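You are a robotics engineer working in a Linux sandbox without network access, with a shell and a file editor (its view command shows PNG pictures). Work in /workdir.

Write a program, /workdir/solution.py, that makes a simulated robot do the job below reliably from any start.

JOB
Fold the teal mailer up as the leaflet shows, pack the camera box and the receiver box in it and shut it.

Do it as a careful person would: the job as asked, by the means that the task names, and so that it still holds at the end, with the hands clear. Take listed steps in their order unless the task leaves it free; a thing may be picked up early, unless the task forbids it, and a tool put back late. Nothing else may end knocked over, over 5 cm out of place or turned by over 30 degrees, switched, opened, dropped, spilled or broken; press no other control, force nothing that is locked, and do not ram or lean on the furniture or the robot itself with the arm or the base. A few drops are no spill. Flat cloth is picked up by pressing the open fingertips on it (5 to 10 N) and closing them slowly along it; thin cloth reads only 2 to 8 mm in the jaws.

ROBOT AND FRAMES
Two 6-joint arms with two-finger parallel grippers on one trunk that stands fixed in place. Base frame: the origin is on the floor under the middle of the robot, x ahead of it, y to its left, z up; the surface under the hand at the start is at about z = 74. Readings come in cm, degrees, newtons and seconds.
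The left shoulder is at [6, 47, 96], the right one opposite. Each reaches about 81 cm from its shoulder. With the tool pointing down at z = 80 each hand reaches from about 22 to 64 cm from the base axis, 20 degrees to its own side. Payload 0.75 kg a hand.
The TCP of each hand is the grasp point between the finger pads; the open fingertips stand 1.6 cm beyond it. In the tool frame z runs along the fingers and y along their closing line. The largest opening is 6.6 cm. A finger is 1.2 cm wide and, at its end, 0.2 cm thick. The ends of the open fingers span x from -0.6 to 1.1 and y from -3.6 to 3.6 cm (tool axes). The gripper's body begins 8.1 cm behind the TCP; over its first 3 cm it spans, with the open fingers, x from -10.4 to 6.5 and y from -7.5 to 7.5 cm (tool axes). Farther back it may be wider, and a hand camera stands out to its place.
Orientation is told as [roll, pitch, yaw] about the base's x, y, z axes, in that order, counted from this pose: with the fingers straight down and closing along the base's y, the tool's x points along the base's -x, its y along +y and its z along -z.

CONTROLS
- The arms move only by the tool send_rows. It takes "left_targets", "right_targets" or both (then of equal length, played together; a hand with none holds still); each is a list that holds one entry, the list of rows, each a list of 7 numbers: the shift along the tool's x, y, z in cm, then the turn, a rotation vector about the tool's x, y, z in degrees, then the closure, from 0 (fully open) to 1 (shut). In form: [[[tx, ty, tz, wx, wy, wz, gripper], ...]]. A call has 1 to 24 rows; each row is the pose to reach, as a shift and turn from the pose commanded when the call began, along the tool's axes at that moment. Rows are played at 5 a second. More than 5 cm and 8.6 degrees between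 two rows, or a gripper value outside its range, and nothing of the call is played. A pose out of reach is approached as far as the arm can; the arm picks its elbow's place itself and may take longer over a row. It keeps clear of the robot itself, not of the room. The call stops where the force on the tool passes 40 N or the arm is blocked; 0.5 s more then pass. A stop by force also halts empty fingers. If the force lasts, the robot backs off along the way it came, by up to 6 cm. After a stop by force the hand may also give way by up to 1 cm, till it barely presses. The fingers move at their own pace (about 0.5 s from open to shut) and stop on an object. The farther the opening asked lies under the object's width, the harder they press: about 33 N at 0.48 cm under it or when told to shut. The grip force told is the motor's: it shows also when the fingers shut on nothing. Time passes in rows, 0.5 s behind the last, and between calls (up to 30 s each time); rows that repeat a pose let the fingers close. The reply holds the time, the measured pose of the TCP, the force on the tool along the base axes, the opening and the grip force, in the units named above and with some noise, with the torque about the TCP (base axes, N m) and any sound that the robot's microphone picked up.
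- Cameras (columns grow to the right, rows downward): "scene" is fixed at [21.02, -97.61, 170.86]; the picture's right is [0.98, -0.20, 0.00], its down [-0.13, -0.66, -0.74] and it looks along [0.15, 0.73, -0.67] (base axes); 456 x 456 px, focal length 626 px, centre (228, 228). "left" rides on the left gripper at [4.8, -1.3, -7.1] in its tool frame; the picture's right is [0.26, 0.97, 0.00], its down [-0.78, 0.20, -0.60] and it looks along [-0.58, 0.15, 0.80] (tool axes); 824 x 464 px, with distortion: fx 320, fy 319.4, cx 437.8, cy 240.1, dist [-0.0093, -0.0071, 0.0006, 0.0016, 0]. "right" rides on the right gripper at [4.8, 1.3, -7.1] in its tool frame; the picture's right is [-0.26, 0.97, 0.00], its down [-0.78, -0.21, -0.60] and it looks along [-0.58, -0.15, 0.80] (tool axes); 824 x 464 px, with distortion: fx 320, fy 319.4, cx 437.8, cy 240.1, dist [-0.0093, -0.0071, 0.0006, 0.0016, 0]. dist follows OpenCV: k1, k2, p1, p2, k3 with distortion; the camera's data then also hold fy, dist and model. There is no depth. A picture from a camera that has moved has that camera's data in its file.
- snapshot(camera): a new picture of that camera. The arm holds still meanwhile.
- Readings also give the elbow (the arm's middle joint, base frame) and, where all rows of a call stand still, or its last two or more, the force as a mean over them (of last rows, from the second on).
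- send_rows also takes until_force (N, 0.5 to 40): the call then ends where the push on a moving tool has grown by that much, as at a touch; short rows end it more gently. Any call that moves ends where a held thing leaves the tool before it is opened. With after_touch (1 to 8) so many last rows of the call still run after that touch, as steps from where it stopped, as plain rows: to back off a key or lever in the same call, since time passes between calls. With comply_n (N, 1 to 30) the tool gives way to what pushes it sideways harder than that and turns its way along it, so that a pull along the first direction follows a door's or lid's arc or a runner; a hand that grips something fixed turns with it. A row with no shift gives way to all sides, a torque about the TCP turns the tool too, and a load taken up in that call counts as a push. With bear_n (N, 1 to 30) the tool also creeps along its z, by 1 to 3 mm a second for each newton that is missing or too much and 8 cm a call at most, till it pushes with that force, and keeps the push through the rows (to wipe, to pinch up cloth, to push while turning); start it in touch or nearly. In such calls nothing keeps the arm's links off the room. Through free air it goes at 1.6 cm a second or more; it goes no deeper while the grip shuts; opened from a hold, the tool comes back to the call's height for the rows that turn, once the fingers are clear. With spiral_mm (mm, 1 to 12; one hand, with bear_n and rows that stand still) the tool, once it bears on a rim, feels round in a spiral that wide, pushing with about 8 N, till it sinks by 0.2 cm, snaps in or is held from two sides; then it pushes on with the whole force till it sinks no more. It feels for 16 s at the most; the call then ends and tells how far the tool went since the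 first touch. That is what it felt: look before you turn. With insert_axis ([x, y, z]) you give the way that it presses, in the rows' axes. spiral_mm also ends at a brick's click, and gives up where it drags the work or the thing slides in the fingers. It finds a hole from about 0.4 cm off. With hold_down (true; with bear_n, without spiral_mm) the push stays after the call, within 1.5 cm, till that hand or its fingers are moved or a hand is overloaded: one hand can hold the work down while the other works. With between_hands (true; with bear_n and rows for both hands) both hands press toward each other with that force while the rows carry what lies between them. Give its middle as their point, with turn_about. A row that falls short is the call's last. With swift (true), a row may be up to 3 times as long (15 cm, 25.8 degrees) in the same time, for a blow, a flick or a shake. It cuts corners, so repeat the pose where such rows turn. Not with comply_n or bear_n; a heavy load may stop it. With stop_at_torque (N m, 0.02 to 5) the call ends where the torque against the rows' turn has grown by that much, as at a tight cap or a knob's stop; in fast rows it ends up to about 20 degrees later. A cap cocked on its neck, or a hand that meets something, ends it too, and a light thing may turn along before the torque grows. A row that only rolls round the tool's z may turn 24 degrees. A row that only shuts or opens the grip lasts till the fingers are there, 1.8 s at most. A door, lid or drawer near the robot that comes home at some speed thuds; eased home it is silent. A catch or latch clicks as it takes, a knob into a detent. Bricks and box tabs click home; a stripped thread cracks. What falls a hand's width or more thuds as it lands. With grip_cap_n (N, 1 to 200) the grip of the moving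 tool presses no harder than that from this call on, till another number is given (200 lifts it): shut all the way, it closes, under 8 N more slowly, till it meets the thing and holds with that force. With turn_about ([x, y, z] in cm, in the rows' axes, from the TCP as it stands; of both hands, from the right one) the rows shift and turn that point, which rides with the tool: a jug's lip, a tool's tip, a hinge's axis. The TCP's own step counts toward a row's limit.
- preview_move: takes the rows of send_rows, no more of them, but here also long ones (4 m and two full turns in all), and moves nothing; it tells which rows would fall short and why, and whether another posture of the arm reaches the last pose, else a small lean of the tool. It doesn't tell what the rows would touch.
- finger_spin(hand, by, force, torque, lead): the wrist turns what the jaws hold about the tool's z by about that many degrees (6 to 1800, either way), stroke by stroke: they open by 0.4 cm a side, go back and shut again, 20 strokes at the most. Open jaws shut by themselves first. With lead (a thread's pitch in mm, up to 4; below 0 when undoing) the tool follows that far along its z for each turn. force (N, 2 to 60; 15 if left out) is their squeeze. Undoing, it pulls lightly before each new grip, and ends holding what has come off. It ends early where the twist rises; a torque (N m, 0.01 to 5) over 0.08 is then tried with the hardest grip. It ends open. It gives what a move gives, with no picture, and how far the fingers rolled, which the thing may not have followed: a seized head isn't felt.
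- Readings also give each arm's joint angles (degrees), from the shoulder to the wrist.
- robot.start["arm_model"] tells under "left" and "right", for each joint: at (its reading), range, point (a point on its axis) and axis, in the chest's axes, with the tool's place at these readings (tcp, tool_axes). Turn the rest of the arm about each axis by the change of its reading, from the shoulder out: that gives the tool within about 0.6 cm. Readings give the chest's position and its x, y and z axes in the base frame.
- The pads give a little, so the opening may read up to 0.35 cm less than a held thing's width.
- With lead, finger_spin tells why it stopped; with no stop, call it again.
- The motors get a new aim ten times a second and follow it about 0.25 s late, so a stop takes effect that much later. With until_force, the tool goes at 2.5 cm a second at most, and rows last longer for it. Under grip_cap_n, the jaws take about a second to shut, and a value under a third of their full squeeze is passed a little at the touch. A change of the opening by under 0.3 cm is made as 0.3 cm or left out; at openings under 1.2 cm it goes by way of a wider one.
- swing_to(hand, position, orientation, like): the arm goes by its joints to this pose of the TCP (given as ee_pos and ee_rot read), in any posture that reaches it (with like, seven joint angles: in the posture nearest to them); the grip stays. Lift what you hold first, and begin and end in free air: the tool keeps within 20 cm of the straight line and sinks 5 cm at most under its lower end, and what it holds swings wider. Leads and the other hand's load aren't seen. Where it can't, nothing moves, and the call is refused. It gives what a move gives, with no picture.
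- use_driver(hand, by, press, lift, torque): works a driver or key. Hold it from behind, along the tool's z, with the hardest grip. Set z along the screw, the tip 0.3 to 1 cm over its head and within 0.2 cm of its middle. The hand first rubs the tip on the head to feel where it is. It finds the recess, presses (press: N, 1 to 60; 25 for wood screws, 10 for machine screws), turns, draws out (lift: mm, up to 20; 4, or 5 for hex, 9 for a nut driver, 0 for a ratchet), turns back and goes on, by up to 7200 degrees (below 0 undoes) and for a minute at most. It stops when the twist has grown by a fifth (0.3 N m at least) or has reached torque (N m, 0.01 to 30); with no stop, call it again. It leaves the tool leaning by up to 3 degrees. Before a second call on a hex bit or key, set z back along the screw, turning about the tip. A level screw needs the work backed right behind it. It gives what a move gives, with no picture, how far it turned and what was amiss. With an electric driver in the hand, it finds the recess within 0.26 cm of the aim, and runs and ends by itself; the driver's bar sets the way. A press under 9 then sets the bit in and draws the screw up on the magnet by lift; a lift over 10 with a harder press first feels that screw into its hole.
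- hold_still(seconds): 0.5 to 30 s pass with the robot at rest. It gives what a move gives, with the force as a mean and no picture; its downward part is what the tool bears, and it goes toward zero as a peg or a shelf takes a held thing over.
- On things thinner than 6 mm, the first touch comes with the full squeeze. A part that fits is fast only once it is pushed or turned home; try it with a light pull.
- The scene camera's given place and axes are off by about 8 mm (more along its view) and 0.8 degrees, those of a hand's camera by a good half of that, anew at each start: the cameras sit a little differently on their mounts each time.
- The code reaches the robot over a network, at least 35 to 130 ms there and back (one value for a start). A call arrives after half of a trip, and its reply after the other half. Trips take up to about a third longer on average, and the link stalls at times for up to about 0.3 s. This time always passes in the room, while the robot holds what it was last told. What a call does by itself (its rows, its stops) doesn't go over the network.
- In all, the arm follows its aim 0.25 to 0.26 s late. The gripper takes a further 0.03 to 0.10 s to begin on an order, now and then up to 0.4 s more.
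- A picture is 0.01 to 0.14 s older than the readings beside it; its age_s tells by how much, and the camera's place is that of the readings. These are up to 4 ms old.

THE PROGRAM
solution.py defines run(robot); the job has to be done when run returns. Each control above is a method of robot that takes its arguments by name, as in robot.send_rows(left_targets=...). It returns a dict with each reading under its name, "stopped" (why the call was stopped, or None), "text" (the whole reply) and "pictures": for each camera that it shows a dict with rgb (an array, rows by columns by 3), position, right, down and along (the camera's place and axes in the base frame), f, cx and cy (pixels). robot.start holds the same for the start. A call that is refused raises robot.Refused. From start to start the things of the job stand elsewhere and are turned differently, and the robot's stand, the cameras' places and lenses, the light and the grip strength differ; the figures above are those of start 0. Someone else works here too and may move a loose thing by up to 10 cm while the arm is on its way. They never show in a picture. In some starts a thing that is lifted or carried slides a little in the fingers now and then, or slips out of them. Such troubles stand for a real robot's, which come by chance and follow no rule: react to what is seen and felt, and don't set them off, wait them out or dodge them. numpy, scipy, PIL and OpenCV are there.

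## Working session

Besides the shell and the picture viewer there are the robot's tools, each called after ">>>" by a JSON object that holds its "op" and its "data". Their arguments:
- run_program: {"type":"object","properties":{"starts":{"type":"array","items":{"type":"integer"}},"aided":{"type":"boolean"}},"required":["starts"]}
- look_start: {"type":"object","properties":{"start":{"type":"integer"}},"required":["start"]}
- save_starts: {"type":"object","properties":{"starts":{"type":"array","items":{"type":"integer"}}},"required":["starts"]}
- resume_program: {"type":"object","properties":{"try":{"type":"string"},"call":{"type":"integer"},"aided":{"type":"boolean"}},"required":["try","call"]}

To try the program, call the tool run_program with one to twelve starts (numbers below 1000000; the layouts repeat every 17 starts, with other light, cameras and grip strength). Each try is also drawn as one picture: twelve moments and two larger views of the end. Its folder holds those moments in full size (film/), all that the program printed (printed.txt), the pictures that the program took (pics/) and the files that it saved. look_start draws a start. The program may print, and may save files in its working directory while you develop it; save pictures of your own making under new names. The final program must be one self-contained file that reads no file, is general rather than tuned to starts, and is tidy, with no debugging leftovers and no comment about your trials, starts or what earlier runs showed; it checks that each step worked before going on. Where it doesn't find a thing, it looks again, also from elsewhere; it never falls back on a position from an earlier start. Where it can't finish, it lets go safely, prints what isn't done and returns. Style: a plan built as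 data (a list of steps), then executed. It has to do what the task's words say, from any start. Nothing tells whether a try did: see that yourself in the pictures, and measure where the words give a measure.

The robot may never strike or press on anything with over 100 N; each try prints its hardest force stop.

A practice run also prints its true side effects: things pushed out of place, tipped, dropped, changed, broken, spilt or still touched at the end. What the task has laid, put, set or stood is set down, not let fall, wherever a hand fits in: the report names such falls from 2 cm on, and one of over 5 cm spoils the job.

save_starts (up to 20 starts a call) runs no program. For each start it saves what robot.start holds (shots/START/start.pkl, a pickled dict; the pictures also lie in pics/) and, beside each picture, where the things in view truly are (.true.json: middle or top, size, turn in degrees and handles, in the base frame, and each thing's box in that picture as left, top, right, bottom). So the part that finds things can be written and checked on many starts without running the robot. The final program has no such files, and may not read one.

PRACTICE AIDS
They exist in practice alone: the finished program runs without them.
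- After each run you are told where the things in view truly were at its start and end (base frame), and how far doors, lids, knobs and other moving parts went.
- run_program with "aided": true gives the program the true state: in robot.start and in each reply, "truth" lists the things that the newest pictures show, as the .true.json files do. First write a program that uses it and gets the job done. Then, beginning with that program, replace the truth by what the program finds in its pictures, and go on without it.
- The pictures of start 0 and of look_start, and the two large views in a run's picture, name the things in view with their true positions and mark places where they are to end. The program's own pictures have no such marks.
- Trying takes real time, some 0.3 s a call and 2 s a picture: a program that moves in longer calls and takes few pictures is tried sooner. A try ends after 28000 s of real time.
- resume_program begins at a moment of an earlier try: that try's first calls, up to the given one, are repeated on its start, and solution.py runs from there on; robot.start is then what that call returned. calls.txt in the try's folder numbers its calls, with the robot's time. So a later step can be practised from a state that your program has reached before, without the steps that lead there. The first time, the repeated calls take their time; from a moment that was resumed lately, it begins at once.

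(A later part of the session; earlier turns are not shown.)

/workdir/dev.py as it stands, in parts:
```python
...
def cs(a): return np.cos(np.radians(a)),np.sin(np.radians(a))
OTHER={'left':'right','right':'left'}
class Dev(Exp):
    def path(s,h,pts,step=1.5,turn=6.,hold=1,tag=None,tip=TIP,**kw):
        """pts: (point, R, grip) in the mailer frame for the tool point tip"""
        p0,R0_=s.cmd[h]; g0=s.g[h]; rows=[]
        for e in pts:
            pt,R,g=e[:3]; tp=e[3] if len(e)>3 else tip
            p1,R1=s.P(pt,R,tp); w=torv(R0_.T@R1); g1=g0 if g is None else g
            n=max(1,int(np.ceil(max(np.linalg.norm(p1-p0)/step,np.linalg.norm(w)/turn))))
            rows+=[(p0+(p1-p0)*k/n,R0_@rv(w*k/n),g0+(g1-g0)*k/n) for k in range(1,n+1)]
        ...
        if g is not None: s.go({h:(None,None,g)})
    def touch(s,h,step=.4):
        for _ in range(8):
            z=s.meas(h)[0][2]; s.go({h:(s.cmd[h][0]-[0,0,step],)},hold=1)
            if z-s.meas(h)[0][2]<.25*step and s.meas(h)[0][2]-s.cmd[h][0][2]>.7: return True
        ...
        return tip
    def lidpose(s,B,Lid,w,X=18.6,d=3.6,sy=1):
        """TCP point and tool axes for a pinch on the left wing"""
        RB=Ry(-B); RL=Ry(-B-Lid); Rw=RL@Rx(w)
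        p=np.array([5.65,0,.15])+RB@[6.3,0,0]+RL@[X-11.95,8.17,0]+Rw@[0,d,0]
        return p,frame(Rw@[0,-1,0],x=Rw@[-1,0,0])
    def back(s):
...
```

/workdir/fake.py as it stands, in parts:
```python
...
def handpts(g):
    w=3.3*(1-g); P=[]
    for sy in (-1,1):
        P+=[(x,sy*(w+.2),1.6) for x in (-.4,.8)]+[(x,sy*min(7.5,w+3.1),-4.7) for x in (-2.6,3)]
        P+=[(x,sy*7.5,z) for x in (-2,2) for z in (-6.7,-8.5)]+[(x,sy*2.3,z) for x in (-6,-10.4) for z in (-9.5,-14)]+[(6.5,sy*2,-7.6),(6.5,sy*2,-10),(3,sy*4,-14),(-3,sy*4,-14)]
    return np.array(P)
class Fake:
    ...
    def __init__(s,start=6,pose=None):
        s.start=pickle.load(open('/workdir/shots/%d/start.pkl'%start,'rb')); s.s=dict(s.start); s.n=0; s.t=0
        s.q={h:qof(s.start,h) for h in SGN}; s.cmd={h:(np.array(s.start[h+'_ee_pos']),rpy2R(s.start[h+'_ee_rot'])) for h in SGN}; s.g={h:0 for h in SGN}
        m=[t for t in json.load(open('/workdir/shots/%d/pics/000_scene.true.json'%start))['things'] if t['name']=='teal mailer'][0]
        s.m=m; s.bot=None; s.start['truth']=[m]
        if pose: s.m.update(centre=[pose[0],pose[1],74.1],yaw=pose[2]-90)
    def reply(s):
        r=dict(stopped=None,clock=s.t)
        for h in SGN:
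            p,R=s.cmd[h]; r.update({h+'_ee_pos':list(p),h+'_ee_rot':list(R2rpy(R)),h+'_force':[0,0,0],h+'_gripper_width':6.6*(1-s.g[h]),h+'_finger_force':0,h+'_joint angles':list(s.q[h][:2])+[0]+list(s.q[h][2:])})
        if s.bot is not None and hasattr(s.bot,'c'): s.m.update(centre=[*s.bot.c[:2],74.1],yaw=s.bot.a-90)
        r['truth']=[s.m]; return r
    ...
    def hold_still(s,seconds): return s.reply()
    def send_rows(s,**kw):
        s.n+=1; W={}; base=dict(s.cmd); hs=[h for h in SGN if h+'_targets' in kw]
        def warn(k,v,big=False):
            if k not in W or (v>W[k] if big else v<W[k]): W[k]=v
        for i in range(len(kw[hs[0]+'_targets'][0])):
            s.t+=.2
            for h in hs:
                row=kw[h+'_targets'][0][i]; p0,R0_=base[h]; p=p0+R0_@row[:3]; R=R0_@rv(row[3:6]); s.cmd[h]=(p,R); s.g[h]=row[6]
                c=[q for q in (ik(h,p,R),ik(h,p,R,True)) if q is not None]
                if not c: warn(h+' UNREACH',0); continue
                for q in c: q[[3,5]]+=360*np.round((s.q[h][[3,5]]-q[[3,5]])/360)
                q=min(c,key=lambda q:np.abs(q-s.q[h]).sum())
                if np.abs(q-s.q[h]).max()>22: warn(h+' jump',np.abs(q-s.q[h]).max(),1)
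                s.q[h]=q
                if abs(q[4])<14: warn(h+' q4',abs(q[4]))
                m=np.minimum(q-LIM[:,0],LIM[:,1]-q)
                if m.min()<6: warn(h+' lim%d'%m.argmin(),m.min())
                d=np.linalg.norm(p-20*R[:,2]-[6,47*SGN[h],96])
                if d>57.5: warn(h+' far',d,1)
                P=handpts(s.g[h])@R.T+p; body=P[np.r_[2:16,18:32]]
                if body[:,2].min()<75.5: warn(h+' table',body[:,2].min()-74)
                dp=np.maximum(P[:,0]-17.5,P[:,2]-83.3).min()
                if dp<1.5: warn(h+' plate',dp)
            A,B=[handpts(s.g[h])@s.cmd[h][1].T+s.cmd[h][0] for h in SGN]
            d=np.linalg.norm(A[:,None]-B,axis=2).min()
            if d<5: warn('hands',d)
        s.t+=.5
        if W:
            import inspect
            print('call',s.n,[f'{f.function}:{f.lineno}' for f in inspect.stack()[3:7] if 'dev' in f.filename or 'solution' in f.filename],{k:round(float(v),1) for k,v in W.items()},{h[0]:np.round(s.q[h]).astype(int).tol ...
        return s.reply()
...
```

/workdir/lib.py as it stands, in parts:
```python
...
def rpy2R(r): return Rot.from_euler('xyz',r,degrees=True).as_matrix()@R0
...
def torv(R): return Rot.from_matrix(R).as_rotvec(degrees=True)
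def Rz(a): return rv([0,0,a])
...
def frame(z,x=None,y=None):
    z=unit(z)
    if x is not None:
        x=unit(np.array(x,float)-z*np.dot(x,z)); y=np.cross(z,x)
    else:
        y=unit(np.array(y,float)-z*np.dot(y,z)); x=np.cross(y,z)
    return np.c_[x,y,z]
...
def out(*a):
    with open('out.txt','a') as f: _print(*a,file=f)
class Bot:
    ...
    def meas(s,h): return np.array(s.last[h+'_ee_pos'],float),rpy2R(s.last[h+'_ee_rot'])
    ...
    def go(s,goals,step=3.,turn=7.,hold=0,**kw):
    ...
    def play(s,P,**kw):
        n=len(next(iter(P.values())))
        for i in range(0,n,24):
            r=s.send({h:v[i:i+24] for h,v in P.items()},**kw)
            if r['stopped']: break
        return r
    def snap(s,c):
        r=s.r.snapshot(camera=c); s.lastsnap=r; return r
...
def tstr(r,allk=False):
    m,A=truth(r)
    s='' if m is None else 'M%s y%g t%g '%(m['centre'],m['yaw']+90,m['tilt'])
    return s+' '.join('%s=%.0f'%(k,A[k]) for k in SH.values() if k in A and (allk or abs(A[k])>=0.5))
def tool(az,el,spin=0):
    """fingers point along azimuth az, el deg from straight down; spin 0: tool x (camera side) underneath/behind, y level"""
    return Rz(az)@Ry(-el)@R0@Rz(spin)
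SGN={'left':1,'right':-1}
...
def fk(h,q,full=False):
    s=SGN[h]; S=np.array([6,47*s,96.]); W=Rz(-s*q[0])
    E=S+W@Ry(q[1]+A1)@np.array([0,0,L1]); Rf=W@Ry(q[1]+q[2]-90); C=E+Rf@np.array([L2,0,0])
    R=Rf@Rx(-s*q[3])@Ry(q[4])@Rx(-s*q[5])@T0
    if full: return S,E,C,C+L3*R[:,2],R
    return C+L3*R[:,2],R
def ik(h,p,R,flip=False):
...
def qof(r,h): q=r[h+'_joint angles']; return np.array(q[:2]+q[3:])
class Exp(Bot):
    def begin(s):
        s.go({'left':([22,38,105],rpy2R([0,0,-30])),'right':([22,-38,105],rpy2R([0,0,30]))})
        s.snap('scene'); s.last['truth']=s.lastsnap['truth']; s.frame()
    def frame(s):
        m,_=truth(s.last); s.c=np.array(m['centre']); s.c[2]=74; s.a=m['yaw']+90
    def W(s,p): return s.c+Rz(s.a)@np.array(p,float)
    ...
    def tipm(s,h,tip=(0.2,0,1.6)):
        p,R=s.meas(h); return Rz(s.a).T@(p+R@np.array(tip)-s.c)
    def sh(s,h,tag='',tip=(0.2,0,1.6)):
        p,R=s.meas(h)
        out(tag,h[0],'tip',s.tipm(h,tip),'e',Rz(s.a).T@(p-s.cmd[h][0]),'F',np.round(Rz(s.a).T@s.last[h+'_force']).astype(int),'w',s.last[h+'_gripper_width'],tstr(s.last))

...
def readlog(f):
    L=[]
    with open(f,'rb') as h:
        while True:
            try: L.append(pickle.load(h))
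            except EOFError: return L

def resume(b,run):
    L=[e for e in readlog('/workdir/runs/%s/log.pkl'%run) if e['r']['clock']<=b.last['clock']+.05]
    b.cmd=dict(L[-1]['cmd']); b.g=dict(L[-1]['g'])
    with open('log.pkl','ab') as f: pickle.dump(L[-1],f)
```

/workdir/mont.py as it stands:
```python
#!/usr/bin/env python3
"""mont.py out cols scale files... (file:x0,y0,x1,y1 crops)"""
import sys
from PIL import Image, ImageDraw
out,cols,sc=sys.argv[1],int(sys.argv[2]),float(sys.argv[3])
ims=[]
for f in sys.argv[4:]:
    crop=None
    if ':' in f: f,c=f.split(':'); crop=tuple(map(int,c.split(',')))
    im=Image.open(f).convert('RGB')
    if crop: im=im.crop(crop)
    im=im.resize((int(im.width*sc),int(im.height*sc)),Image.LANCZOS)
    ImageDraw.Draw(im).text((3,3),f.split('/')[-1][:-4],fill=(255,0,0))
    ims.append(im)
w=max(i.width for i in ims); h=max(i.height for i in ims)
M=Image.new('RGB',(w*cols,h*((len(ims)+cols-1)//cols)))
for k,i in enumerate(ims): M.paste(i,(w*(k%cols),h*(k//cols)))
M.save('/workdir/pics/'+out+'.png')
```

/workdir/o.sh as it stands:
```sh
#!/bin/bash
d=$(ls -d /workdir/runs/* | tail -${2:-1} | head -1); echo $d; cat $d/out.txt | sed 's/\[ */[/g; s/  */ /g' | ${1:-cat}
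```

>>> {"op": "run_program", "data": {"starts": [6], "aided": true}}

```text
start 6: the program ran to its end; ended at 77 s after 40 calls; force stops 0; side effects: parcel right inner is still touched; picture: runs/019_start6/film.png
truly, at the start (base frame, cm): teal mailer middle [33.6, 1.6, 74.1], turned -104.0 degrees; camera box middle [30.4, 32.8, 75.0], turned 107.0 degrees; teal mailer inside top [34.0, 1.5, 74.3], turned -104.0 degrees; receiver box middle [32.2, -37.0, 74.9], turned 0.0 degrees; teal mailer right wall top middle [29.7, -13.9, 74.1], turned to 0.0 degrees (shut 90.0, open 0.0); teal mailer right outer wall middle [30.5, -10.5, 74.1], turned to -0.0 degrees (shut 90.0, open 0.0); teal mailer right inner wall middle [28.8, -17.2, 74.1], turned to 0.0 degrees (shut 90.0, open 0.0); teal mailer right back ear middle [39.2, -11.7, 74.1], turned to 0.0 degrees (shut 90.0, open 0.0); teal mailer right front ear middle [22.4, -7.4, 74.1], turned to -0.0 degrees (shut 90.0, open 0.0); teal mailer left outer wall middle [36.7, 13.7, 74.1], turned to -0.0 degrees (shut 90.0, open 0.0); teal mailer left front ear middle [28.0, 14.9, 74.1], turned to -0.0 degrees (shut 90.0, open 0.0); teal mailer left wall top middle [37.5, 17.1, 74.1], turned to 0.0 degrees (shut 90.0, open 0.0); teal mailer right lid wing middle [48.0, -12.9, 74.1], turned to 0.0 degrees (shut 90.0, open 0.0); teal mailer back wall middle [42.1, -0.6, 74.1], turned to -0.0 degrees (shut 90.0, open 0.0); teal mailer left inner wall middle [38.4, 20.4, 74.1], turned to 0.0 degrees (shut 90.0, open 0.0); teal mailer front wall middle [25.1, 3.8, 74.1], turned to 0.0 degrees (shut 90.0, open 0.0)
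truly, at the end (base frame, cm): teal mailer middle [31.1, 1.6, 74.2], turned -94.0 degrees; camera box middle [30.4, 32.8, 75.0], turned 107.0 degrees; teal mailer inside top [31.5, 1.6, 74.3], turned -94.0 degrees; receiver box middle [32.2, -37.0, 74.9], turned 0.0 degrees; teal mailer right inner wall middle [29.6, -17.8, 74.1], turned to 0.2 degrees (shut 90.0, open 0.0); teal mailer right wall top middle [29.9, -14.3, 74.1], turned to -0.1 degrees (shut 90.0, open 0.0); teal mailer right outer wall middle [30.1, -10.9, 74.2], turned to -0.1 degrees (shut 90.0, open 0.0); teal mailer left inner wall middle [32.5, 21.0, 74.2], turned to -0.0 degrees (shut 90.0, open 0.0); teal mailer left wall top middle [32.2, 17.5, 74.2], turned to 0.7 degrees (shut 90.0, open 0.0); teal mailer right back ear middle [38.8, -10.5, 74.2], turned to 0.1 degrees (shut 90.0, open 0.0); teal mailer left outer wall middle [32.0, 14.1, 74.2], turned to -0.0 degrees (shut 90.0, open 0.0); teal mailer right front ear middle [21.6, -9.2, 74.2], turned to 0.0 degrees (shut 90.0, open 0.0); teal mailer left back ear middle [40.5, 12.4, 74.2], turned to 0.1 degrees (shut 90.0, open 0.0); teal mailer left front ear middle [23.3, 13.7, 74.2], turned to 0.1 degrees (shut 90.0, open 0.0); teal mailer right lid wing middle [47.7, -10.2, 74.2], turned to 0.2 degrees (shut 90.0, open 0.0); teal mailer left lid wing middle [49.3, 10.8, 74.2], turned to 0.5 degrees (shut 90.0, open 0.0)
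truly, parts that move: teal mailer right wall top turns from 90 (shut) to 0 (open) degrees: 0 at the start, -0.1 to 0.6 on the way, -0.1 at the end; teal mailer right outer wall turns from 90 (shut) to 0 (open) degrees: -0 at the start, -0.1 to -0 on the way, -0.1 at the end; teal mailer right inner wall turns from 90 (shut) to 0 (open) degrees: 0 at the start, 0 to 0.2 on the way, 0.2 at the end; teal mailer right back ear turns from 90 (shut) to 0 (open) degrees: 0 at the start, 0 to 0.1 on the way, 0.1 at the end; teal mailer right front ear turns from 90 (shut) to 0 (open) degrees: -0 at the start, -0 to -0 on the way, 0 at the end; teal mailer left outer wall turns from 90 (shut) to 0 (open) degrees: -0 at the start, -0.1 to -0 on the way, -0 at the end; teal mailer left front ear turns from 90 (shut) to 0 (open) degrees: -0 at the start, -0 to 0.1 on the way, 0.1 at the end; teal mailer left wall top turns from 90 (shut) to 0 (open) degrees: 0 at the start, 0 to 1 on the way, 0.7 at the end
```

```bash
cd /workdir && ./o.sh "tail -n +6"
```

```text
/workdir/runs/019_start6
press r tip [16.31 -6.26 0.43] e [0.3 0.22 1.38] F [-5 -6 14] w 0.0 M[30.4, 0.2, 74.2] y-4 t0 Lt=1 Rt=1
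plant l tip [18.84 14.39 -0.06] e [0.25 -0.14 0.96] F [-6 3 9] w 6.61 M[30.5, 0.3, 74.2] y-4 t0 Lt=1 Rt=0
drag r tip [17.17 -4.78 0.39] e [1.25 -0.69 1.35] F [-7 -13 15] w 0.0 M[31.2, 1.3, 74.2] y-3 t0 Lt=1 Rt=0
arc l tip [17.99 11.59 1.63] e [-0.39 0.21 -1.33] F [1 0 -5] w 6.58 M[31.4, 1.5, 74.2] y-4 t0 Lt=1 Rt=0 Lw=0
arc l tip [18.59 9.26 4.75] e [0.15 -0.06 0.21] F [-9 7 2] w 6.58 M[31.4, 1.5, 74.2] y-4 t0 Lt=1 Rt=0 Lw=0
out l tip [18.66 14.19 1.75] e [0.05 -0.29 0.27] F [-1 1 2] w 6.58 M[31.4, 1.5, 74.2] y-4 t0 Lt=1 Rt=0 Lw=0
press r tip [0.23 -19.75 0.22] e [0.21 0.23 1.37] F [-9 -12 32] w 0.0 M[31.0, 1.6, 74.2] y-4 t0 Lw=0
pinch l tip [18.6 9.26 3.75] e [-0. -0.43 0.34] F [-6 3 2] w 0.0 M[31.0, 1.6, 74.2] y-4 t0 Lw=0
(45, 0, 30) l tip [13.49 10.88 10.31] e [-0.04 -0.41 -0.27] F [4 -2 -3] w 0.0 M[31.0, 1.6, 74.2] y-4 t0 Lt=1 Lw=0
(90, -25, 0) l tip [8.31 11.48 12.83] e [-0.15 -0.29 0.35] F [-5 2 4] w 0.0 M[31.0, 1.6, 74.2] y-4 t0 Lt=1 Lw=0
(105, -40, 0) l tip [7.06 11.66 12.18] e [0.23 -0.11 -0.08] F [3 -1 -2] w 0.0 M[31.0, 1.6, 74.2] y-4 t0 Lt=1 Lw=0
(120, -55, 0) l tip [5.6 11.62 11.63] e [0.29 -0.15 -0. ] F [3 0 0] w 0.0 M[31.0, 1.6, 74.2] y-4 t0 Lt=1 Lw=0
(135, -65, 0) l tip [3.82 11.6 11.16] e [0.35 -0.17 0.31] F [1 1 1] w 0.0 M[31.0, 1.6, 74.2] y-4 t0 Lt=1 Lw=0
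(150, -75, 0) l tip [2.27 11.51 10.1 ] e [0.36 -0.26 0.38] F [2 -1 3] w 0.0 M[31.0, 1.6, 74.2] y-4 t0 Lt=1 Lw=0
(160, -82, 0) l tip [1.49 11.47 9.27] e [0.38 -0.3 0.46] F [1 0 3] w 0.0 M[31.0, 1.6, 74.2] y-4 t0 Lt=1 Lw=0
open l tip [1.42 9.88 9. ] e [0.34 -0.29 0.37] F [1 0 2] w 6.58 M[31.0, 1.6, 74.2] y-4 t0 Lt=1 Lw=0
away l tip [0.51 16.7 10.37] e [-0.07 -0.45 -0.25] F [3 -1 -7] w 6.58 M[31.1, 1.6, 74.2] y-4 t0 Lt=1 Lw=0
later l tip [0.41 16.76 10.42] e [-0.17 -0.39 -0.2 ] F [2 0 -6] w 6.58 M[31.1, 1.6, 74.2] y-4 t0 Lt=1 Lw=0
```

```bash
cd /workdir && python3 - <<'EOF'
from lib import *
L=readlog('runs/019_start6/log.pkl')
C=open('runs/019_start6/calls.txt').read().split('\n')
for i,e in enumerate(L[10:20]):
    r=e['r']; print([c.split()[0] for c in C if c and c.split()[0].isdigit() and abs(float(c.split()[1])-r['clock'])<.11],r['clock'],e['moved'],r['left_ee_pos'],e['cmd']['left'][0],r['left_force'])
EOF
```

```text
['12'] 22.8 ['right'] [36.03, 29.9, 89.79] [36. 30. 90.] [4.6, -3.3, -1.8]
['13'] 25.1 ['left'] [50.06, 10.82, 83.66] [49.98 10.64 83.4 ] [-8.3, 5.7, 0.7]
['14'] 27.3 ['left'] [50.27, 10.47, 77.2] [49.98 10.64 76.6 ] [1.5, 0.0, 2.6]
['15'] 28.2 ['left'] [50.2, 10.51, 76.76] [49.98 10.64 76.2 ] [-2.7, 2.6, 3.0]
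['16'] 29.2 ['left'] [50.23, 10.49, 76.41] [49.98 10.64 75.8 ] [-1.2, 1.7, 1.8]
['17'] 30.1 ['left'] [50.22, 10.48, 76.36] [49.98 10.64 75.4 ] [-5.7, 3.9, 8.8]
['18'] 32.3 ['right'] [50.32, 10.55, 76.35] [49.98 10.64 75.4 ] [-5.1, 4.2, 10.0]
['19'] 36.9 ['left'] [49.89, 9.13, 78.0] [50.27  8.9  79.33] [1.1, -0.4, -4.9]
['20'] 40.8 ['left'] [50.31, 6.8, 81.16] [50.16  6.87 80.95] [-8.5, 7.9, 2.0]
['21'] 43.0 ['left'] [50.62, 11.73, 78.17] [50.59 12.03 77.9 ] [-1.1, 0.9, 2.4]
```

```bash
cd /workdir && cat > solution.py <<'EOF'
import sys,os
sys.path.insert(0,'/workdir')
from dev import *
def run(robot):
    s=Dev(robot); resume(s,'019_start6'); s.frame(); h='left'
    R=tool(-90,15,-90); n=np.array([0,1.,0]); Z=np.array([0,0,1.]); L=5.38; tip=np.array([.2,3.3,1.6])
    s.snap('left'); s.sh(h,'',tip)
    t=s.tipm(h,tip); t[2]=0; H=t-L*n; r=L-.8
    for a in (0,3,6,9,12,15,18,21,25):
        s.path(h,[(H+r*cs(a)[0]*n+(.3+r*cs(a)[1]-(.8 if a==0 else 0))*Z,R,0)],step=.3,tip=tip,tag='arc')
        if a in (6,15): s.snap('left')
EOF
```

```text
(no output)
```

>>> {"op": "resume_program", "data": {"try": "019_start6", "call": 18, "aided": true}}

```text
start 6: the program ran to its end; ended at 43 s after 12 calls; force stops 0; side effects: parcel lid is still touched; picture: runs/020_start6/film.png
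truly, at the start (base frame, cm): teal mailer middle [33.6, 1.6, 74.1], turned -104.0 degrees; camera box middle [30.4, 32.8, 75.0], turned 107.0 degrees; teal mailer inside top [34.0, 1.5, 74.3], turned -104.0 degrees; receiver box middle [32.2, -37.0, 74.9], turned 0.0 degrees; teal mailer right wall top middle [29.7, -13.9, 74.1], turned to 0.0 degrees (shut 90.0, open 0.0); teal mailer right outer wall middle [30.5, -10.5, 74.1], turned to -0.0 degrees (shut 90.0, open 0.0); teal mailer right inner wall middle [28.8, -17.2, 74.1], turned to 0.0 degrees (shut 90.0, open 0.0); teal mailer right back ear middle [39.2, -11.7, 74.1], turned to 0.0 degrees (shut 90.0, open 0.0); teal mailer right front ear middle [22.4, -7.4, 74.1], turned to -0.0 degrees (shut 90.0, open 0.0); teal mailer left outer wall middle [36.7, 13.7, 74.1], turned to -0.0 degrees (shut 90.0, open 0.0); teal mailer left front ear middle [28.0, 14.9, 74.1], turned to -0.0 degrees (shut 90.0, open 0.0); teal mailer left wall top middle [37.5, 17.1, 74.1], turned to 0.0 degrees (shut 90.0, open 0.0); teal mailer right lid wing middle [48.0, -12.9, 74.1], turned to 0.0 degrees (shut 90.0, open 0.0); teal mailer back wall middle [42.1, -0.6, 74.1], turned to -0.0 degrees (shut 90.0, open 0.0); teal mailer left inner wall middle [38.4, 20.4, 74.1], turned to 0.0 degrees (shut 90.0, open 0.0); teal mailer front wall middle [25.1, 3.8, 74.1], turned to 0.0 degrees (shut 90.0, open 0.0)
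truly, at the end (base frame, cm): teal mailer middle [31.5, 1.6, 74.2], turned -94.0 degrees; camera box middle [30.4, 32.8, 75.0], turned 107.0 degrees; teal mailer inside top [31.9, 1.5, 74.3], turned -94.0 degrees; receiver box middle [32.2, -37.0, 74.9], turned 0.0 degrees; teal mailer left lid wing middle [49.7, 10.7, 74.2], turned to 0.4 degrees (shut 90.0, open 0.0); teal mailer right lid wing middle [48.1, -10.3, 74.2], turned to 0.3 degrees (shut 90.0, open 0.0); teal mailer lid middle [48.9, 0.2, 74.1], turned to 0.0 degrees (shut 90.0, open 0.0); teal mailer right back ear middle [39.2, -10.6, 74.2], turned to 0.1 degrees (shut 90.0, open 0.0); teal mailer left back ear middle [41.0, 12.4, 74.2], turned to 0.1 degrees (shut 90.0, open 0.0); teal mailer back wall middle [40.3, 0.9, 74.1], turned to -0.0 degrees (shut 90.0, open 0.0); teal mailer tuck flap middle [57.1, -0.4, 74.2], turned to 0.1 degrees (shut 90.0, open 0.0); teal mailer right outer wall middle [30.5, -10.9, 74.2], turned to 0.0 degrees (shut 90.0, open 0.0); teal mailer left outer wall middle [32.4, 14.0, 74.2], turned to -0.0 degrees (shut 90.0, open 0.0); teal mailer left wall top middle [32.7, 17.5, 74.2], turned to 0.7 degrees (shut 90.0, open 0.0); teal mailer right wall top middle [30.3, -14.4, 74.2], turned to 0.5 degrees (shut 90.0, open 0.0); teal mailer left inner wall middle [33.0, 20.9, 74.2], turned to -0.0 degrees (shut 90.0, open 0.0)
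truly, parts that move: teal mailer right wall top turns from 90 (shut) to 0 (open) degrees: 0 at the start, 0 to 0.6 on the way, 0.5 at the end; teal mailer right outer wall turns from 90 (shut) to 0 (open) degrees: -0 at the start, -0.1 to -0 on the way, 0 at the end; teal mailer right inner wall turns from 90 (shut) to 0 (open) degrees: 0 at the start, 0 to 0 on the way, -0 at the end; teal mailer right back ear turns from 90 (shut) to 0 (open) degrees: 0 at the start, 0 to 0.1 on the way, 0.1 at the end; teal mailer right front ear turns from 90 (shut) to 0 (open) degrees: -0 at the start, -0 to -0 on the way, 0 at the end; teal mailer left outer wall turns from 90 (shut) to 0 (open) degrees: -0 at the start, -0.1 to -0 on the way, -0 at the end; teal mailer left front ear turns from 90 (shut) to 0 (open) degrees: -0 at the start, -0 to 0.1 on the way, 0.1 at the end; teal mailer left wall top turns from 90 (shut) to 0 (open) degrees: 0 at the start, 0 to 1 on the way, 0.7 at the end
```

```bash
cd /workdir && ./o.sh; ls runs/020*/pics; python3 mont.py m 3 2 $(ls runs/020*/pics/*left.png | tail -3 | sed 's/$/:220,80,620,320/')
```

```text
/workdir/runs/020_start6
 l tip [18.44 12.98 -0.08] e [0.35 -0.08 0.94] F [-5 5 11] w 6.61 M[31.2, 1.3, 74.2] y-3 t0 Lt=1 Rt=0
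arc l tip [18.9 12.92 -0.06] e [0.53 0.73 0.42] F [-13 11 8] w 6.61 M[31.5, 1.5, 74.2] y-4 t0 Lt=1 Rt=0
arc l tip [18.82 12.98 -0.05] e [0.44 0.79 -0.62] F [-1 4 -1] w 6.61 M[31.5, 1.6, 74.2] y-4 t0 Lt=1 Rt=0
arc l tip [18.82 12.98 -0.04] e [0.44 0.81 -0.85] F [3 1 -2] w 6.61 M[31.5, 1.6, 74.2] y-4 t0 Lt=1 Rt=0
arc l tip [18.78 12.99 -0.03] e [0.4 0.85 -1.08] F [4 0 -2] w 6.61 M[31.5, 1.6, 74.2] y-4 t0 Lt=1 Rt=0
arc l tip [18.75 13.01 0.01] e [0.38 0.91 -1.27] F [7 -1 -4] w 6.61 M[31.5, 1.6, 74.2] y-4 t0 Lt=1 Rt=0 Lw=1
arc l tip [18.58 13.04 0.04] e [0.23 0.99 -1.48] F [4 -1 -4] w 6.61 M[31.5, 1.6, 74.2] y-4 t0 Lt=1 Rt=0 Lw=1
arc l tip [18.49 13.04 0.07] e [0.15 1.05 -1.68] F [5 -1 -5] w 6.61 M[31.5, 1.6, 74.2] y-4 t0 Lt=1 Rt=0 Lw=1
arc l tip [18.4 13.03 0.14] e [0.07 1.12 -1.85] F [3 0 -5] w 6.61 M[31.5, 1.6, 74.2] y-4 t0 Lt=1 Rt=0 Lw=1
arc l tip [17.82 11.97 0.49] e [-0.56 0.18 -1.8 ] F [2 -1 -4] w 6.58 M[31.5, 1.6, 74.2] y-4 t0 Lt=1 Rt=0
025_left.json
025_left.png
030_left.json
030_left.png
035_left.json
035_left.png
```

View /workdir/pics/m.png

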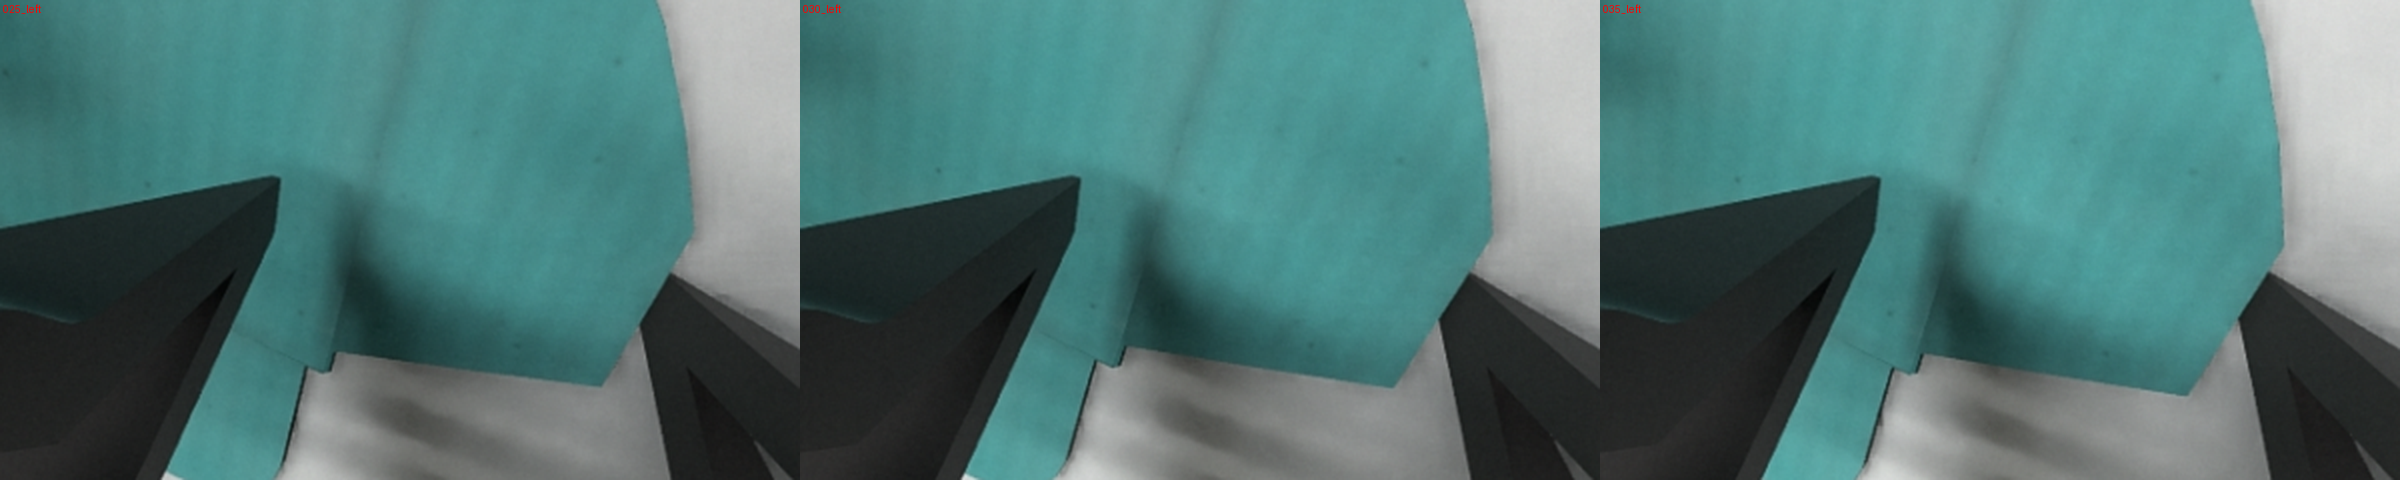

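```bash
cd /workdir && cat stiff.py | head -20; cat > st3.py <<'EOF'
from lib import *
import glob
def jac(h,q):
    p,R=fk(h,q); J=np.zeros((6,6))
    for j in range(6):
        d=np.zeros(6); d[j]=.01; p2,R2=fk(h,q+d); J[:3,j]=(p2-p)/100/np.radians(.01); J[3:,j]=torv(R2@R.T)/.01
    return J
def near(h,p,R,q):
    c=[x for x in (ik(h,p,R),ik(h,p,R,True)) if x is not None]
    return min(c,key=lambda x:np.abs(x-q).sum()) if c else None
if __name__=='__main__':
  for runs in (['014_start13','015_start13','016_start13'],['018_start6','019_start6','020_start6']):
    for h in SGN:
        E=[];T=[]
        for run in runs:
            for e in readlog(f'runs/{run}/log.pkl'):
                r=e['r']; q=qof(r,h); qc=near(h,*e['cmd'][h],q)
                if qc is None or abs(q[4])<15: continue
                q=near(h,np.array(r[h+'_ee_pos']),rpy2R(r[h+'_ee_rot']),q) if 0 else q
                F=r.get(h+'_mean force') or r[h+'_force']
                E.append(np.radians(q-qc)); T.append(jac(h,q).T@np.r_[F,r[h+'_torque']])
        E=np.array(E);T=np.array(T); print(runs[0],h,len(E))
        for j in range(6):
            k,c=np.polyfit(E[:,j],T[:,j],1); k2=np.polyfit(T[:,j],E[:,j],1)[0]
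            print('  j%d K %.0f..%.0f off %.2f  res %.2f Nm  range e %.1f deg'%(j,k,1/k2,c,np.std(T[:,j]-k*E[:,j]-c),np.degrees(np.ptp(E[:,j]))))
EOF
python3 st3.py
```

```text
from lib import *
import sys
def jac(h,q):
    p,R=fk(h,q); J=np.zeros((6,6))
    for i in range(6):
        d=q.copy(); d[i]+=.01; p2,R2=fk(h,d); J[:3,i]=(p2-p)/100/np.radians(.01); J[3:,i]=np.radians(torv(R2@R.T))/np.radians(.01)
    return J
if __name__=='__main__':
  D=[];T=[]
  for f in sys.argv[1:]:
    for e in readlog(f):
        if e['r']['stopped']: break
        for h in e['moved']:
            r=e['r']; q=ik(h,r[h+'_ee_pos'],rpy2R(r[h+'_ee_rot'])); qc=ik(h,*e['cmd'][h])
            D.append(np.radians(qc-q)); T.append(-jac(h,q).T@np.r_[r[h+'_force'],r[h+'_torque']])
  D=np.array(D);T=np.array(T)
  for i in range(6):
    k=np.polyfit(D[:,i],T[:,i],1); print(i,k,np.std(T[:,i]-np.polyval(k,D[:,i])),np.abs(T[:,i]).max())
  print(np.c_[np.degrees(D),T][:14])
014_start13 left 116
  j0 K 39..92 off -0.25  res 0.45 Nm  range e 2.7 deg
  j1 K 89..149 off -0.24  res 0.81 Nm  range e 2.6 deg
  j2 K 181..220 off 0.83  res 0.63 Nm  range e 1.6 deg
  j3 K 31..77 off -0.17  res 0.26 Nm  range e 2.0 deg
  j4 K 100..314 off -0.32  res 0.73 Nm  range e 1.7 deg
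  j5 K 1..61 off -0.00  res 0.06 Nm  range e 2.1 deg
014_start13 right 116
  j0 K 66..93 off -0.16  res 0.28 Nm  range e 2.0 deg
  j1 K 121..556 off -3.79  res 1.17 Nm  range e 1.7 deg
  j2 K 200..237 off 0.04  res 0.74 Nm  range e 2.8 deg
  j3 K 26..49 off -0.12  res 0.12 Nm  range e 1.3 deg
  j4 K 185..271 off -1.14  res 0.82 Nm  range e 1.8 deg
  j5 K 7..18 off -0.04  res 0.04 Nm  range e 2.5 deg
018_start6 left 79
  j0 K 49..88 off -0.19  res 0.53 Nm  range e 4.5 deg
  j1 K 124..204 off -1.15  res 1.30 Nm  range e 3.5 deg
  j2 K 60..392 off 0.23  res 1.27 Nm  range e 2.9 deg
  j3 K 25..148 off -0.14  res 0.28 Nm  range e 1.7 deg
  j4 K 81..247 off -0.35  res 0.92 Nm  range e 2.3 deg
  j5 K 1..30 off -0.01  res 0.04 Nm  range e 2.0 deg
018_start6 right 79
  j0 K 61..71 off -0.00  res 0.25 Nm  range e 2.0 deg
  j1 K 197..225 off -1.67  res 1.27 Nm  range e 3.8 deg
  j2 K 103..236 off 0.09  res 0.92 Nm  range e 2.2 deg
  j3 K -3..-1347 off -0.09  res 0.20 Nm  range e 0.7 deg
  j4 K 124..180 off 0.01  res 0.76 Nm  range e 2.1 deg
  j5 K 2..15 off -0.02  res 0.03 Nm  range e 1.0 deg
```

```bash
cd /workdir
python3 - <<'EOF'
s=open('/workdir/dev.py').read()
a=s.index("    def touch(s"); b=s.index("    def lidpose(s")
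s=s[:a]+'''    def touch(s,hs,step=.4):
        hs=[hs] if isinstance(hs,str) else list(hs)
        for _ in range(8):
            z={h:s.meas(h)[0][2] for h in hs}; s.go({h:(s.cmd[h][0]-[0,0,step],) for h in hs},hold=1)
            hs=[h for h in hs if not(z[h]-s.meas(h)[0][2]<.3*step and s.meas(h)[0][2]-s.cmd[h][0][2]>.7)]
            if not hs: return True
    def bias(s,h,p,R,F):
        """pose to command so that the hand, held at p,R, pushes with F (base axes)"""
        q=near(h,p,R,qof(s.last,h)); dq=np.degrees(jac(h,q)[:3].T@F/KJ)+SAG
        return fk(h,q+dq)
    def presser(s,h,pt):
        """tool axes (mailer frame) for pressing on pt: upright, leaning only as far as the reach asks"""
        d=s.W([pt[0],pt[1],0])[:2]-[6,47*SGN[h]]; r=np.hypot(*d)
        az=np.degrees(np.arctan2(d[1],d[0]))
        return tool(az-s.a,np.degrees(np.arcsin(np.clip((r-53)/20,0,.8))),az+10*SGN[h])
    def press(s,pts,N=18,z=7,T=None):
        T=T or {h:s.presser(h,p) for h,p in pts.items()}
        s.go({h:(*s.P((*p,z),T[h]),1) for h,p in pts.items()})
        s.go({h:s.P((*p,0),T[h]) for h,p in pts.items()},step=1,hold=1); s.touch(pts)
        s.at={**getattr(s,'at',{}),**{h:(s.meas(h)[0],s.cmd[h][1]) for h in pts}}
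        s.go({h:s.bias(h,*s.at[h],[0,0,-N]) for h in pts},step=.5,hold=1)
        for h in pts: s.sh(h,'press')
        s.frame()
    def drag(s,x,y,a=0,pts=None):
        s.frame(); pts=pts or {'left':(0,13),'right':(0,-13)}; s.press(pts,14)
        t={h:s.tipm(h) for h in pts}
        c0,a0=s.c.copy(),s.a; n=int(max(np.hypot(x-c0[0],y-c0[1])/.6,abs(a-a0)/2.))+2; P={h:[] for h in SGN}
        for k in range(1,n+1):
            s.c=c0+(np.array([x,y,74])-c0)*k/n; s.a=a0+(a-a0)*k/n
            for h in pts: P[h].append((*s.bias(h,*s.P(t[h],s.presser(h,t[h])),[0,0,-14]),1))
        s.play(P)
        for h in SGN: s.sh(h,'dragged')
        s.go({h:s.P(t[h]+[0,0,1.5],s.presser(h,t[h])) for h in SGN},step=.25)
        s.go({h:(s.cmd[h][0]+[0,0,7],) for h in SGN}); s.frame(); out('after drag',tstr(s.last))
    def lift(s,h,E,n,L,R,gap=.9,top=68,z0=7,push=12):
        """friction lift of the flap edge at E, outward direction n, hinge L behind it"""
        E=np.array([*E,0.]); n=np.array([*n,0.]); Z=np.array([0,0,1.]); M=Rz(s.a)
        tip=np.array([.2,3.3*np.sign(R[:,1]@n),1.6])
        s.path(h,[(E+gap*n+z0*Z,R,0)],step=3,tip=tip,hold=0)
        s.path(h,[(E+gap*n+.2*Z,R,0)],step=1,tip=tip); s.touch(h); s.sh(h,'plant',tip)
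        t=s.tipm(h,tip)
        for i in range(4):
            s.go({h:s.bias(h,*s.P(t,R,tip),M@(-push*n-4*Z))},step=.4,hold=2); s.sh(h,'push',tip)
            d=(t-s.tipm(h,tip))@n; t=t-d*n
            if d<.15: break
        H=t-L*n
        for ths in (range(0,17,2),range(20,top+1,4)):
            P=[]
            for a in ths:
                u=cs(a)[0]*n+cs(a)[1]*Z
                P.append((*s.bias(h,*s.P(H+L*u,R,tip),-M@u*(push-(push-5)*a/top)),0))
            s.play({h:P+P[-1:]}); s.sh(h,'arc',tip)
        return tip
'''+s[b:]
s=s.replace("class Dev(Exp):","from st3 import jac,near\nKJ=np.array([66,210,210,40,150,10.]); SAG=np.array([0,-.15,.15,0,0,0])\nclass Dev(Exp):")
open('/workdir/dev.py','w').write(s)
EOF
cat > solution.py <<'EOF'
import sys,os
sys.path.insert(0,'/workdir')
from dev import *
def run(robot):
    b=Dev(robot); b.begin()
    b.drag(30,0)
    b.back()
    b.r.hold_still(seconds=3)
    b.snap('scene')
    p,R=b.cmd['left']; b.go({'left':(p,R,0)},hold=2); b.sh('left','open')
    b.go({'left':(p+[0,7,2],R,0)},step=1); b.sh('left','away')
    b.r.hold_still(seconds=3); b.go({'left':(None,)}); b.sh('left','later')
EOF
python3 fake.py 6
```

```text
call 12 ['press:43', 'drag:47', 'run:6'] {'left table': 1.4, 'right table': 1.5} {'l': [47, 44, 96, 0, 43, 37], 'r': [56, 42, 100, 0, 41, 46]}
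call 13 ['drag:53', 'run:6'] {'left table': 0.0, 'right table': 0.2} {'l': [55, 40, 108, 0, 34, 45], 'r': [54, 40, 108, 0, 35, 44]}
call 14 ['drag:55', 'run:6'] {'left table': 0.5, 'right table': 0.6} {'l': [55, 37, 107, 0, 36, 45], 'r': [54, 36, 107, 0, 36, 44]}
call 27 ['press:43', 'back:82', 'run:7'] {'right table': -0.8} {'r': [45, 57, 71, 0, 45, 35]}
call 39 ['lift:65', 'back:84', 'run:7'] {'hands': 2.8} {'l': [43, 57, 62, 17, 52, 30]}
call 40 ['lift:65', 'back:84', 'run:7'] {'hands': 1.6} {'l': [46, 63, 49, 15, 58, 35]}
call 41 ['lift:65', 'back:84', 'run:7'] {'left far': 59.9, 'hands': 1.4, 'left lim1': -3.3} {'l': [49, 73, 28, 14, 67, 41]}Traceback (most recent call last):
  File "/workdir/fake.py", line 64, in <module>
    solution.run(F); print('calls',F.n,'time %.0f'%F.t)
    ~~~~~~~~~~~~^^^
  File "/workdir/solution.py", line 7, in run
    b.back()
    ~~~~~~^^
  File "/workdir/dev.py", line 84, in back
    tip=s.lift('left',(18.6,13.55),(0,1),5.38,R)
  File "/workdir/dev.py", line 73, in lift
    P.append((*s.bias(h,*s.P(H+L*u,R,tip),-M@u*(push-(push-5)*a/top)),0))
               ~~~~~~^^^^^^^^^^^^^^^^^^^^^^^^^^^^^^^^^^^^^^^^^^^^^^^^
  File "/workdir/dev.py", line 31, in bias
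    q=near(h,p,R,qof(s.last,h)); dq=np.degrees(jac(h,q)[:3].T@F/KJ)+SAG
                                               ~~~^^^^^
  File "/workdir/st3.py", line 4, in jac
    p,R=fk(h,q); J=np.zeros((6,6))
        ~~^^^^^
  File "/workdir/lib.py", line 91, in fk
    s=SGN[h]; S=np.array([6,47*s,96.]); W=Rz(-s*q[0])
                                                ~^^^
TypeError: 'NoneType' object is not subscriptable
```

```bash
cd /workdir && python3 - <<'EOF'
s=open('/workdir/dev.py').read()
s=s.replace("""        return fk(h,q+dq)
""","""        c=fk(h,q+dq)
        if hasattr(s.r,'unbias') and type(s.r).__name__=='Fake': s.r.unbias.append((c[0],p,R))
        return c
""").replace("if hasattr(s.r,'unbias') and type","if type")
open('/workdir/dev.py','w').write(s)
s=open('/workdir/fake.py').read()
s=s.replace("s.m=m; s.bot=None","s.unbias=[]; s.act=dict(s.cmd); s.m=m; s.bot=None")
s=s.replace("s.g[h]=row[6]\n","""s.g[h]=row[6]
                for c,pp,RR in s.unbias[-200:]:
                    if np.abs(c-p).max()<.01: p,R=pp,RR
                p=p+[0,0,max(0,74-(handpts(s.g[h])@R.T+p)[[0,1,16,17],2].min())]; s.act[h]=(p,R)
""").replace("p,R=s.cmd[h]; r.update","p,R=s.act[h]; r.update").replace("s.cmd[h][1].T+s.cmd[h][0]","s.act[h][1].T+s.act[h][0]")
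open('/workdir/fake.py','w').write(s)
EOF
python3 fake.py 6
```

```text
call 21 ['lift:67', 'back:86', 'run:7'] {'hands': 3.6} {'l': [35, 49, 72, 16, 51, 26]}
call 23 ['lift:76', 'back:86', 'run:7'] {'hands': 4.3} {'l': [38, 48, 63, 14, 60, 32]}
calls 42 time 72
```

>>> {"op": "run_program", "data": {"starts": [6], "aided": true}}

```text
start 6: the program ran to its end; ended at 86 s after 47 calls; force stops 0; side effects: parcel right inner is still touched; picture: runs/021_start6/film.png
truly, at the start (base frame, cm): teal mailer middle [33.6, 1.6, 74.1], turned -104.0 degrees; camera box middle [30.4, 32.8, 75.0], turned 107.0 degrees; teal mailer inside top [34.0, 1.5, 74.3], turned -104.0 degrees; receiver box middle [32.2, -37.0, 74.9], turned 0.0 degrees; teal mailer right wall top middle [29.7, -13.9, 74.1], turned to 0.0 degrees (shut 90.0, open 0.0); teal mailer right outer wall middle [30.5, -10.5, 74.1], turned to -0.0 degrees (shut 90.0, open 0.0); teal mailer right inner wall middle [28.8, -17.2, 74.1], turned to 0.0 degrees (shut 90.0, open 0.0); teal mailer right back ear middle [39.2, -11.7, 74.1], turned to 0.0 degrees (shut 90.0, open 0.0); teal mailer right front ear middle [22.4, -7.4, 74.1], turned to -0.0 degrees (shut 90.0, open 0.0); teal mailer left outer wall middle [36.7, 13.7, 74.1], turned to -0.0 degrees (shut 90.0, open 0.0); teal mailer left front ear middle [28.0, 14.9, 74.1], turned to -0.0 degrees (shut 90.0, open 0.0); teal mailer left wall top middle [37.5, 17.1, 74.1], turned to 0.0 degrees (shut 90.0, open 0.0); teal mailer right lid wing middle [48.0, -12.9, 74.1], turned to 0.0 degrees (shut 90.0, open 0.0); teal mailer back wall middle [42.1, -0.6, 74.1], turned to -0.0 degrees (shut 90.0, open 0.0); teal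 mailer left inner wall middle [38.4, 20.4, 74.1], turned to 0.0 degrees (shut 90.0, open 0.0); teal mailer front wall middle [25.1, 3.8, 74.1], turned to 0.0 degrees (shut 90.0, open 0.0)
truly, at the end (base frame, cm): teal mailer middle [29.6, -0.2, 74.2], turned -96.0 degrees; camera box middle [30.4, 32.8, 75.0], turned 107.0 degrees; teal mailer inside top [30.0, -0.2, 74.3], turned -96.0 degrees; receiver box middle [32.2, -37.0, 74.9], turned 0.0 degrees; teal mailer right inner wall middle [27.7, -19.5, 74.1], turned to 0.2 degrees (shut 90.0, open 0.0); teal mailer right wall top middle [28.0, -16.1, 74.1], turned to -0.1 degrees (shut 90.0, open 0.0); teal mailer right outer wall middle [28.4, -12.6, 74.2], turned to -0.1 degrees (shut 90.0, open 0.0); teal mailer right back ear middle [37.1, -12.5, 74.2], turned to 0.2 degrees (shut 90.0, open 0.0); teal mailer left inner wall middle [31.6, 19.1, 74.2], turned to -0.0 degrees (shut 90.0, open 0.0); teal mailer left wall top middle [31.3, 15.7, 74.2], turned to 0.8 degrees (shut 90.0, open 0.0); teal mailer left outer wall middle [30.9, 12.3, 74.2], turned to -0.0 degrees (shut 90.0, open 0.0); teal mailer right front ear middle [19.8, -10.7, 74.2], turned to 0.0 degrees (shut 90.0, open 0.0); teal mailer left back ear middle [39.4, 10.4, 74.2], turned to 0.1 degrees (shut 90.0, open 0.0); teal mailer left front ear middle [22.2, 12.1, 74.2], turned to 0.0 degrees (shut 90.0, open 0.0); teal mailer right lid wing middle [46.0, -12.4, 74.2], turned to 0.4 degrees (shut 90.0, open 0.0); teal mailer back wall middle [38.4, -1.1, 74.2], turned to -0.0 degrees (shut 90.0, open 0.0)
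truly, parts that move: teal mailer right wall top turns from 90 (shut) to 0 (open) degrees: 0 at the start, -0.1 to 0.4 on the way, -0.1 at the end; teal mailer right outer wall turns from 90 (shut) to 0 (open) degrees: -0 at the start, -0.1 to -0 on the way, -0.1 at the end; teal mailer right inner wall turns from 90 (shut) to 0 (open) degrees: 0 at the start, 0 to 0.2 on the way, 0.2 at the end; teal mailer right back ear turns from 90 (shut) to 0 (open) degrees: 0 at the start, 0 to 0.2 on the way, 0.2 at the end; teal mailer right front ear turns from 90 (shut) to 0 (open) degrees: -0 at the start, -0 to -0 on the way, 0 at the end; teal mailer left outer wall turns from 90 (shut) to 0 (open) degrees: -0 at the start, -0.1 to -0 on the way, -0 at the end; teal mailer left front ear turns from 90 (shut) to 0 (open) degrees: -0 at the start, -0 to 0.1 on the way, 0 at the end; teal mailer left wall top turns from 90 (shut) to 0 (open) degrees: 0 at the start, 0 to 0.9 on the way, 0.8 at the end
```

```bash
cd /workdir && ./o.sh
```

```text
/workdir/runs/021_start6
press l tip [0.37 12.82 0.25] e [1.09 -0.7 1.62] F [-3 2 18] w 0.0 M[33.6, 1.6, 74.1] y-14 t0 Lt=0
press r tip [0.27 -12.63 0.22] e [0.42 1.2 1.5 ] F [-1 -3 17] w 0.0 M[33.6, 1.6, 74.1] y-14 t0 Lt=0
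dragged l tip [2.02 13.55 0.3 ] e [2.36 -0.25 1.43] F [10 -3 13] w 0.0 M[30.9, 0.7, 74.1] y-6 t0 Lt=1
dragged r tip [-0.06 -11.96 0.23] e [0.37 1.67 1.39] F [3 9 12] w 0.0 M[30.9, 0.7, 74.1] y-6 t0 Lt=1
after drag M[30.1, 0.3, 74.2] y-4 t0 Lt=1
press r tip [16.29 -6.18 0.4 ] e [1.43 1.67 3.25] F [6 8 20] w 0.0 M[30.3, 0.4, 74.2] y-3 t0 Lt=1
plant l tip [18.72 14.31 -0.06] e [0.16 -0.13 0.95] F [-8 6 11] w 6.61 M[30.3, 0.4, 74.2] y-3 t0 Lt=1
push l tip [17.95 12.9 -0.02] e [2.31 2.9 -0.01] F [2 9 4] w 6.61 M[30.2, 0.3, 74.2] y-3 t0 Lt=1
push l tip [18.24 12.66 -0.04] e [2.82 4.07 -0.06] F [-10 19 6] w 6.61 M[30.3, 0.3, 74.2] y-4 t0 Lt=1
push l tip [18.36 12.61 -0.02] e [2.96 4.25 -0.05] F [-9 20 6] w 6.61 M[30.3, 0.3, 74.2] y-4 t0 Lt=1
arc l tip [18.36 12.55 0.31] e [2.39 3.76 -1.28] F [0 11 -2] w 6.61 M[30.4, 0.3, 74.2] y-4 t0 Lt=1 Lw=4
arc l tip [17.91 8.88 4.29] e [0.02 0.03 0.19] F [-8 7 1] w 6.61 M[30.4, 0.3, 74.2] y-4 t0 Lt=1 Lw=2
out l tip [18.71 14.17 1.97] e [0.11 -0.31 0.49] F [-1 0 2] w 6.61 M[30.4, 0.3, 74.2] y-4 t0 Lt=1 Lw=2
press r tip [0.26 -19.71 0.21] e [0.83 1.11 1.31] F [0 0 17] w 0.0 M[29.6, -0.2, 74.2] y-6 t0 Lw=2
pinch l tip [18.72 9.69 3.63] e [0.12 -0. 0.22] F [-5 3 2] w 0.0 M[29.6, -0.2, 74.2] y-6 t0 Lw=2
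(45, 0, 30) l tip [13.54 10.82 10.14] e [0.01 -0.46 -0.44] F [4 -2 -3] w 0.0 M[29.6, -0.2, 74.2] y-6 t0 Lt=1 Lw=2
(90, -25, 0) l tip [8.27 11.47 12.89] e [-0.19 -0.3 0.41] F [-4 1 3] w 0.0 M[29.6, -0.2, 74.2] y-6 t0 Lt=1 Lw=2
(105, -40, 0) l tip [6.97 11.55 12.13] e [0.14 -0.22 -0.13] F [3 -1 -2] w 0.0 M[29.6, -0.2, 74.2] y-6 t0 Lt=1 Lw=2
(120, -55, 0) l tip [5.47 11.44 11.59] e [0.16 -0.33 -0.04] F [4 -1 -4] w 0.0 M[29.6, -0.2, 74.2] y-6 t0 Lt=1 Lw=2
(135, -65, 0) l tip [3.82 11.44 10.95] e [0.36 -0.33 0.1 ] F [2 -1 -1] w 0.0 M[29.6, -0.2, 74.2] y-6 t0 Lt=1 Lw=2
(150, -75, 0) l tip [2.16 11.48 10.21] e [0.25 -0.29 0.49] F [3 -1 2] w 0.0 M[29.6, -0.2, 74.2] y-6 t0 Lt=1 Lw=2
(160, -82, 0) l tip [1.47 11.52 9.45] e [0.36 -0.25 0.64] F [1 0 2] w 0.0 M[29.6, -0.2, 74.2] y-6 t0 Lt=1 Lw=2
open l tip [1.36 9.94 9.21] e [0.28 -0.23 0.58] F [1 0 3] w 6.58 M[29.6, -0.2, 74.2] y-6 t0 Lt=1 Lw=2
away l tip [0.31 16.75 10.34] e [-0.03 -0.38 -0.29] F [3 -1 -7] w 6.58 M[29.6, -0.2, 74.2] y-6 t0 Lt=1
later l tip [0.26 16.75 10.44] e [-0.08 -0.38 -0.19] F [2 -1 -6] w 6.58 M[29.6, -0.2, 74.2] y-6 t0 Lt=1
```

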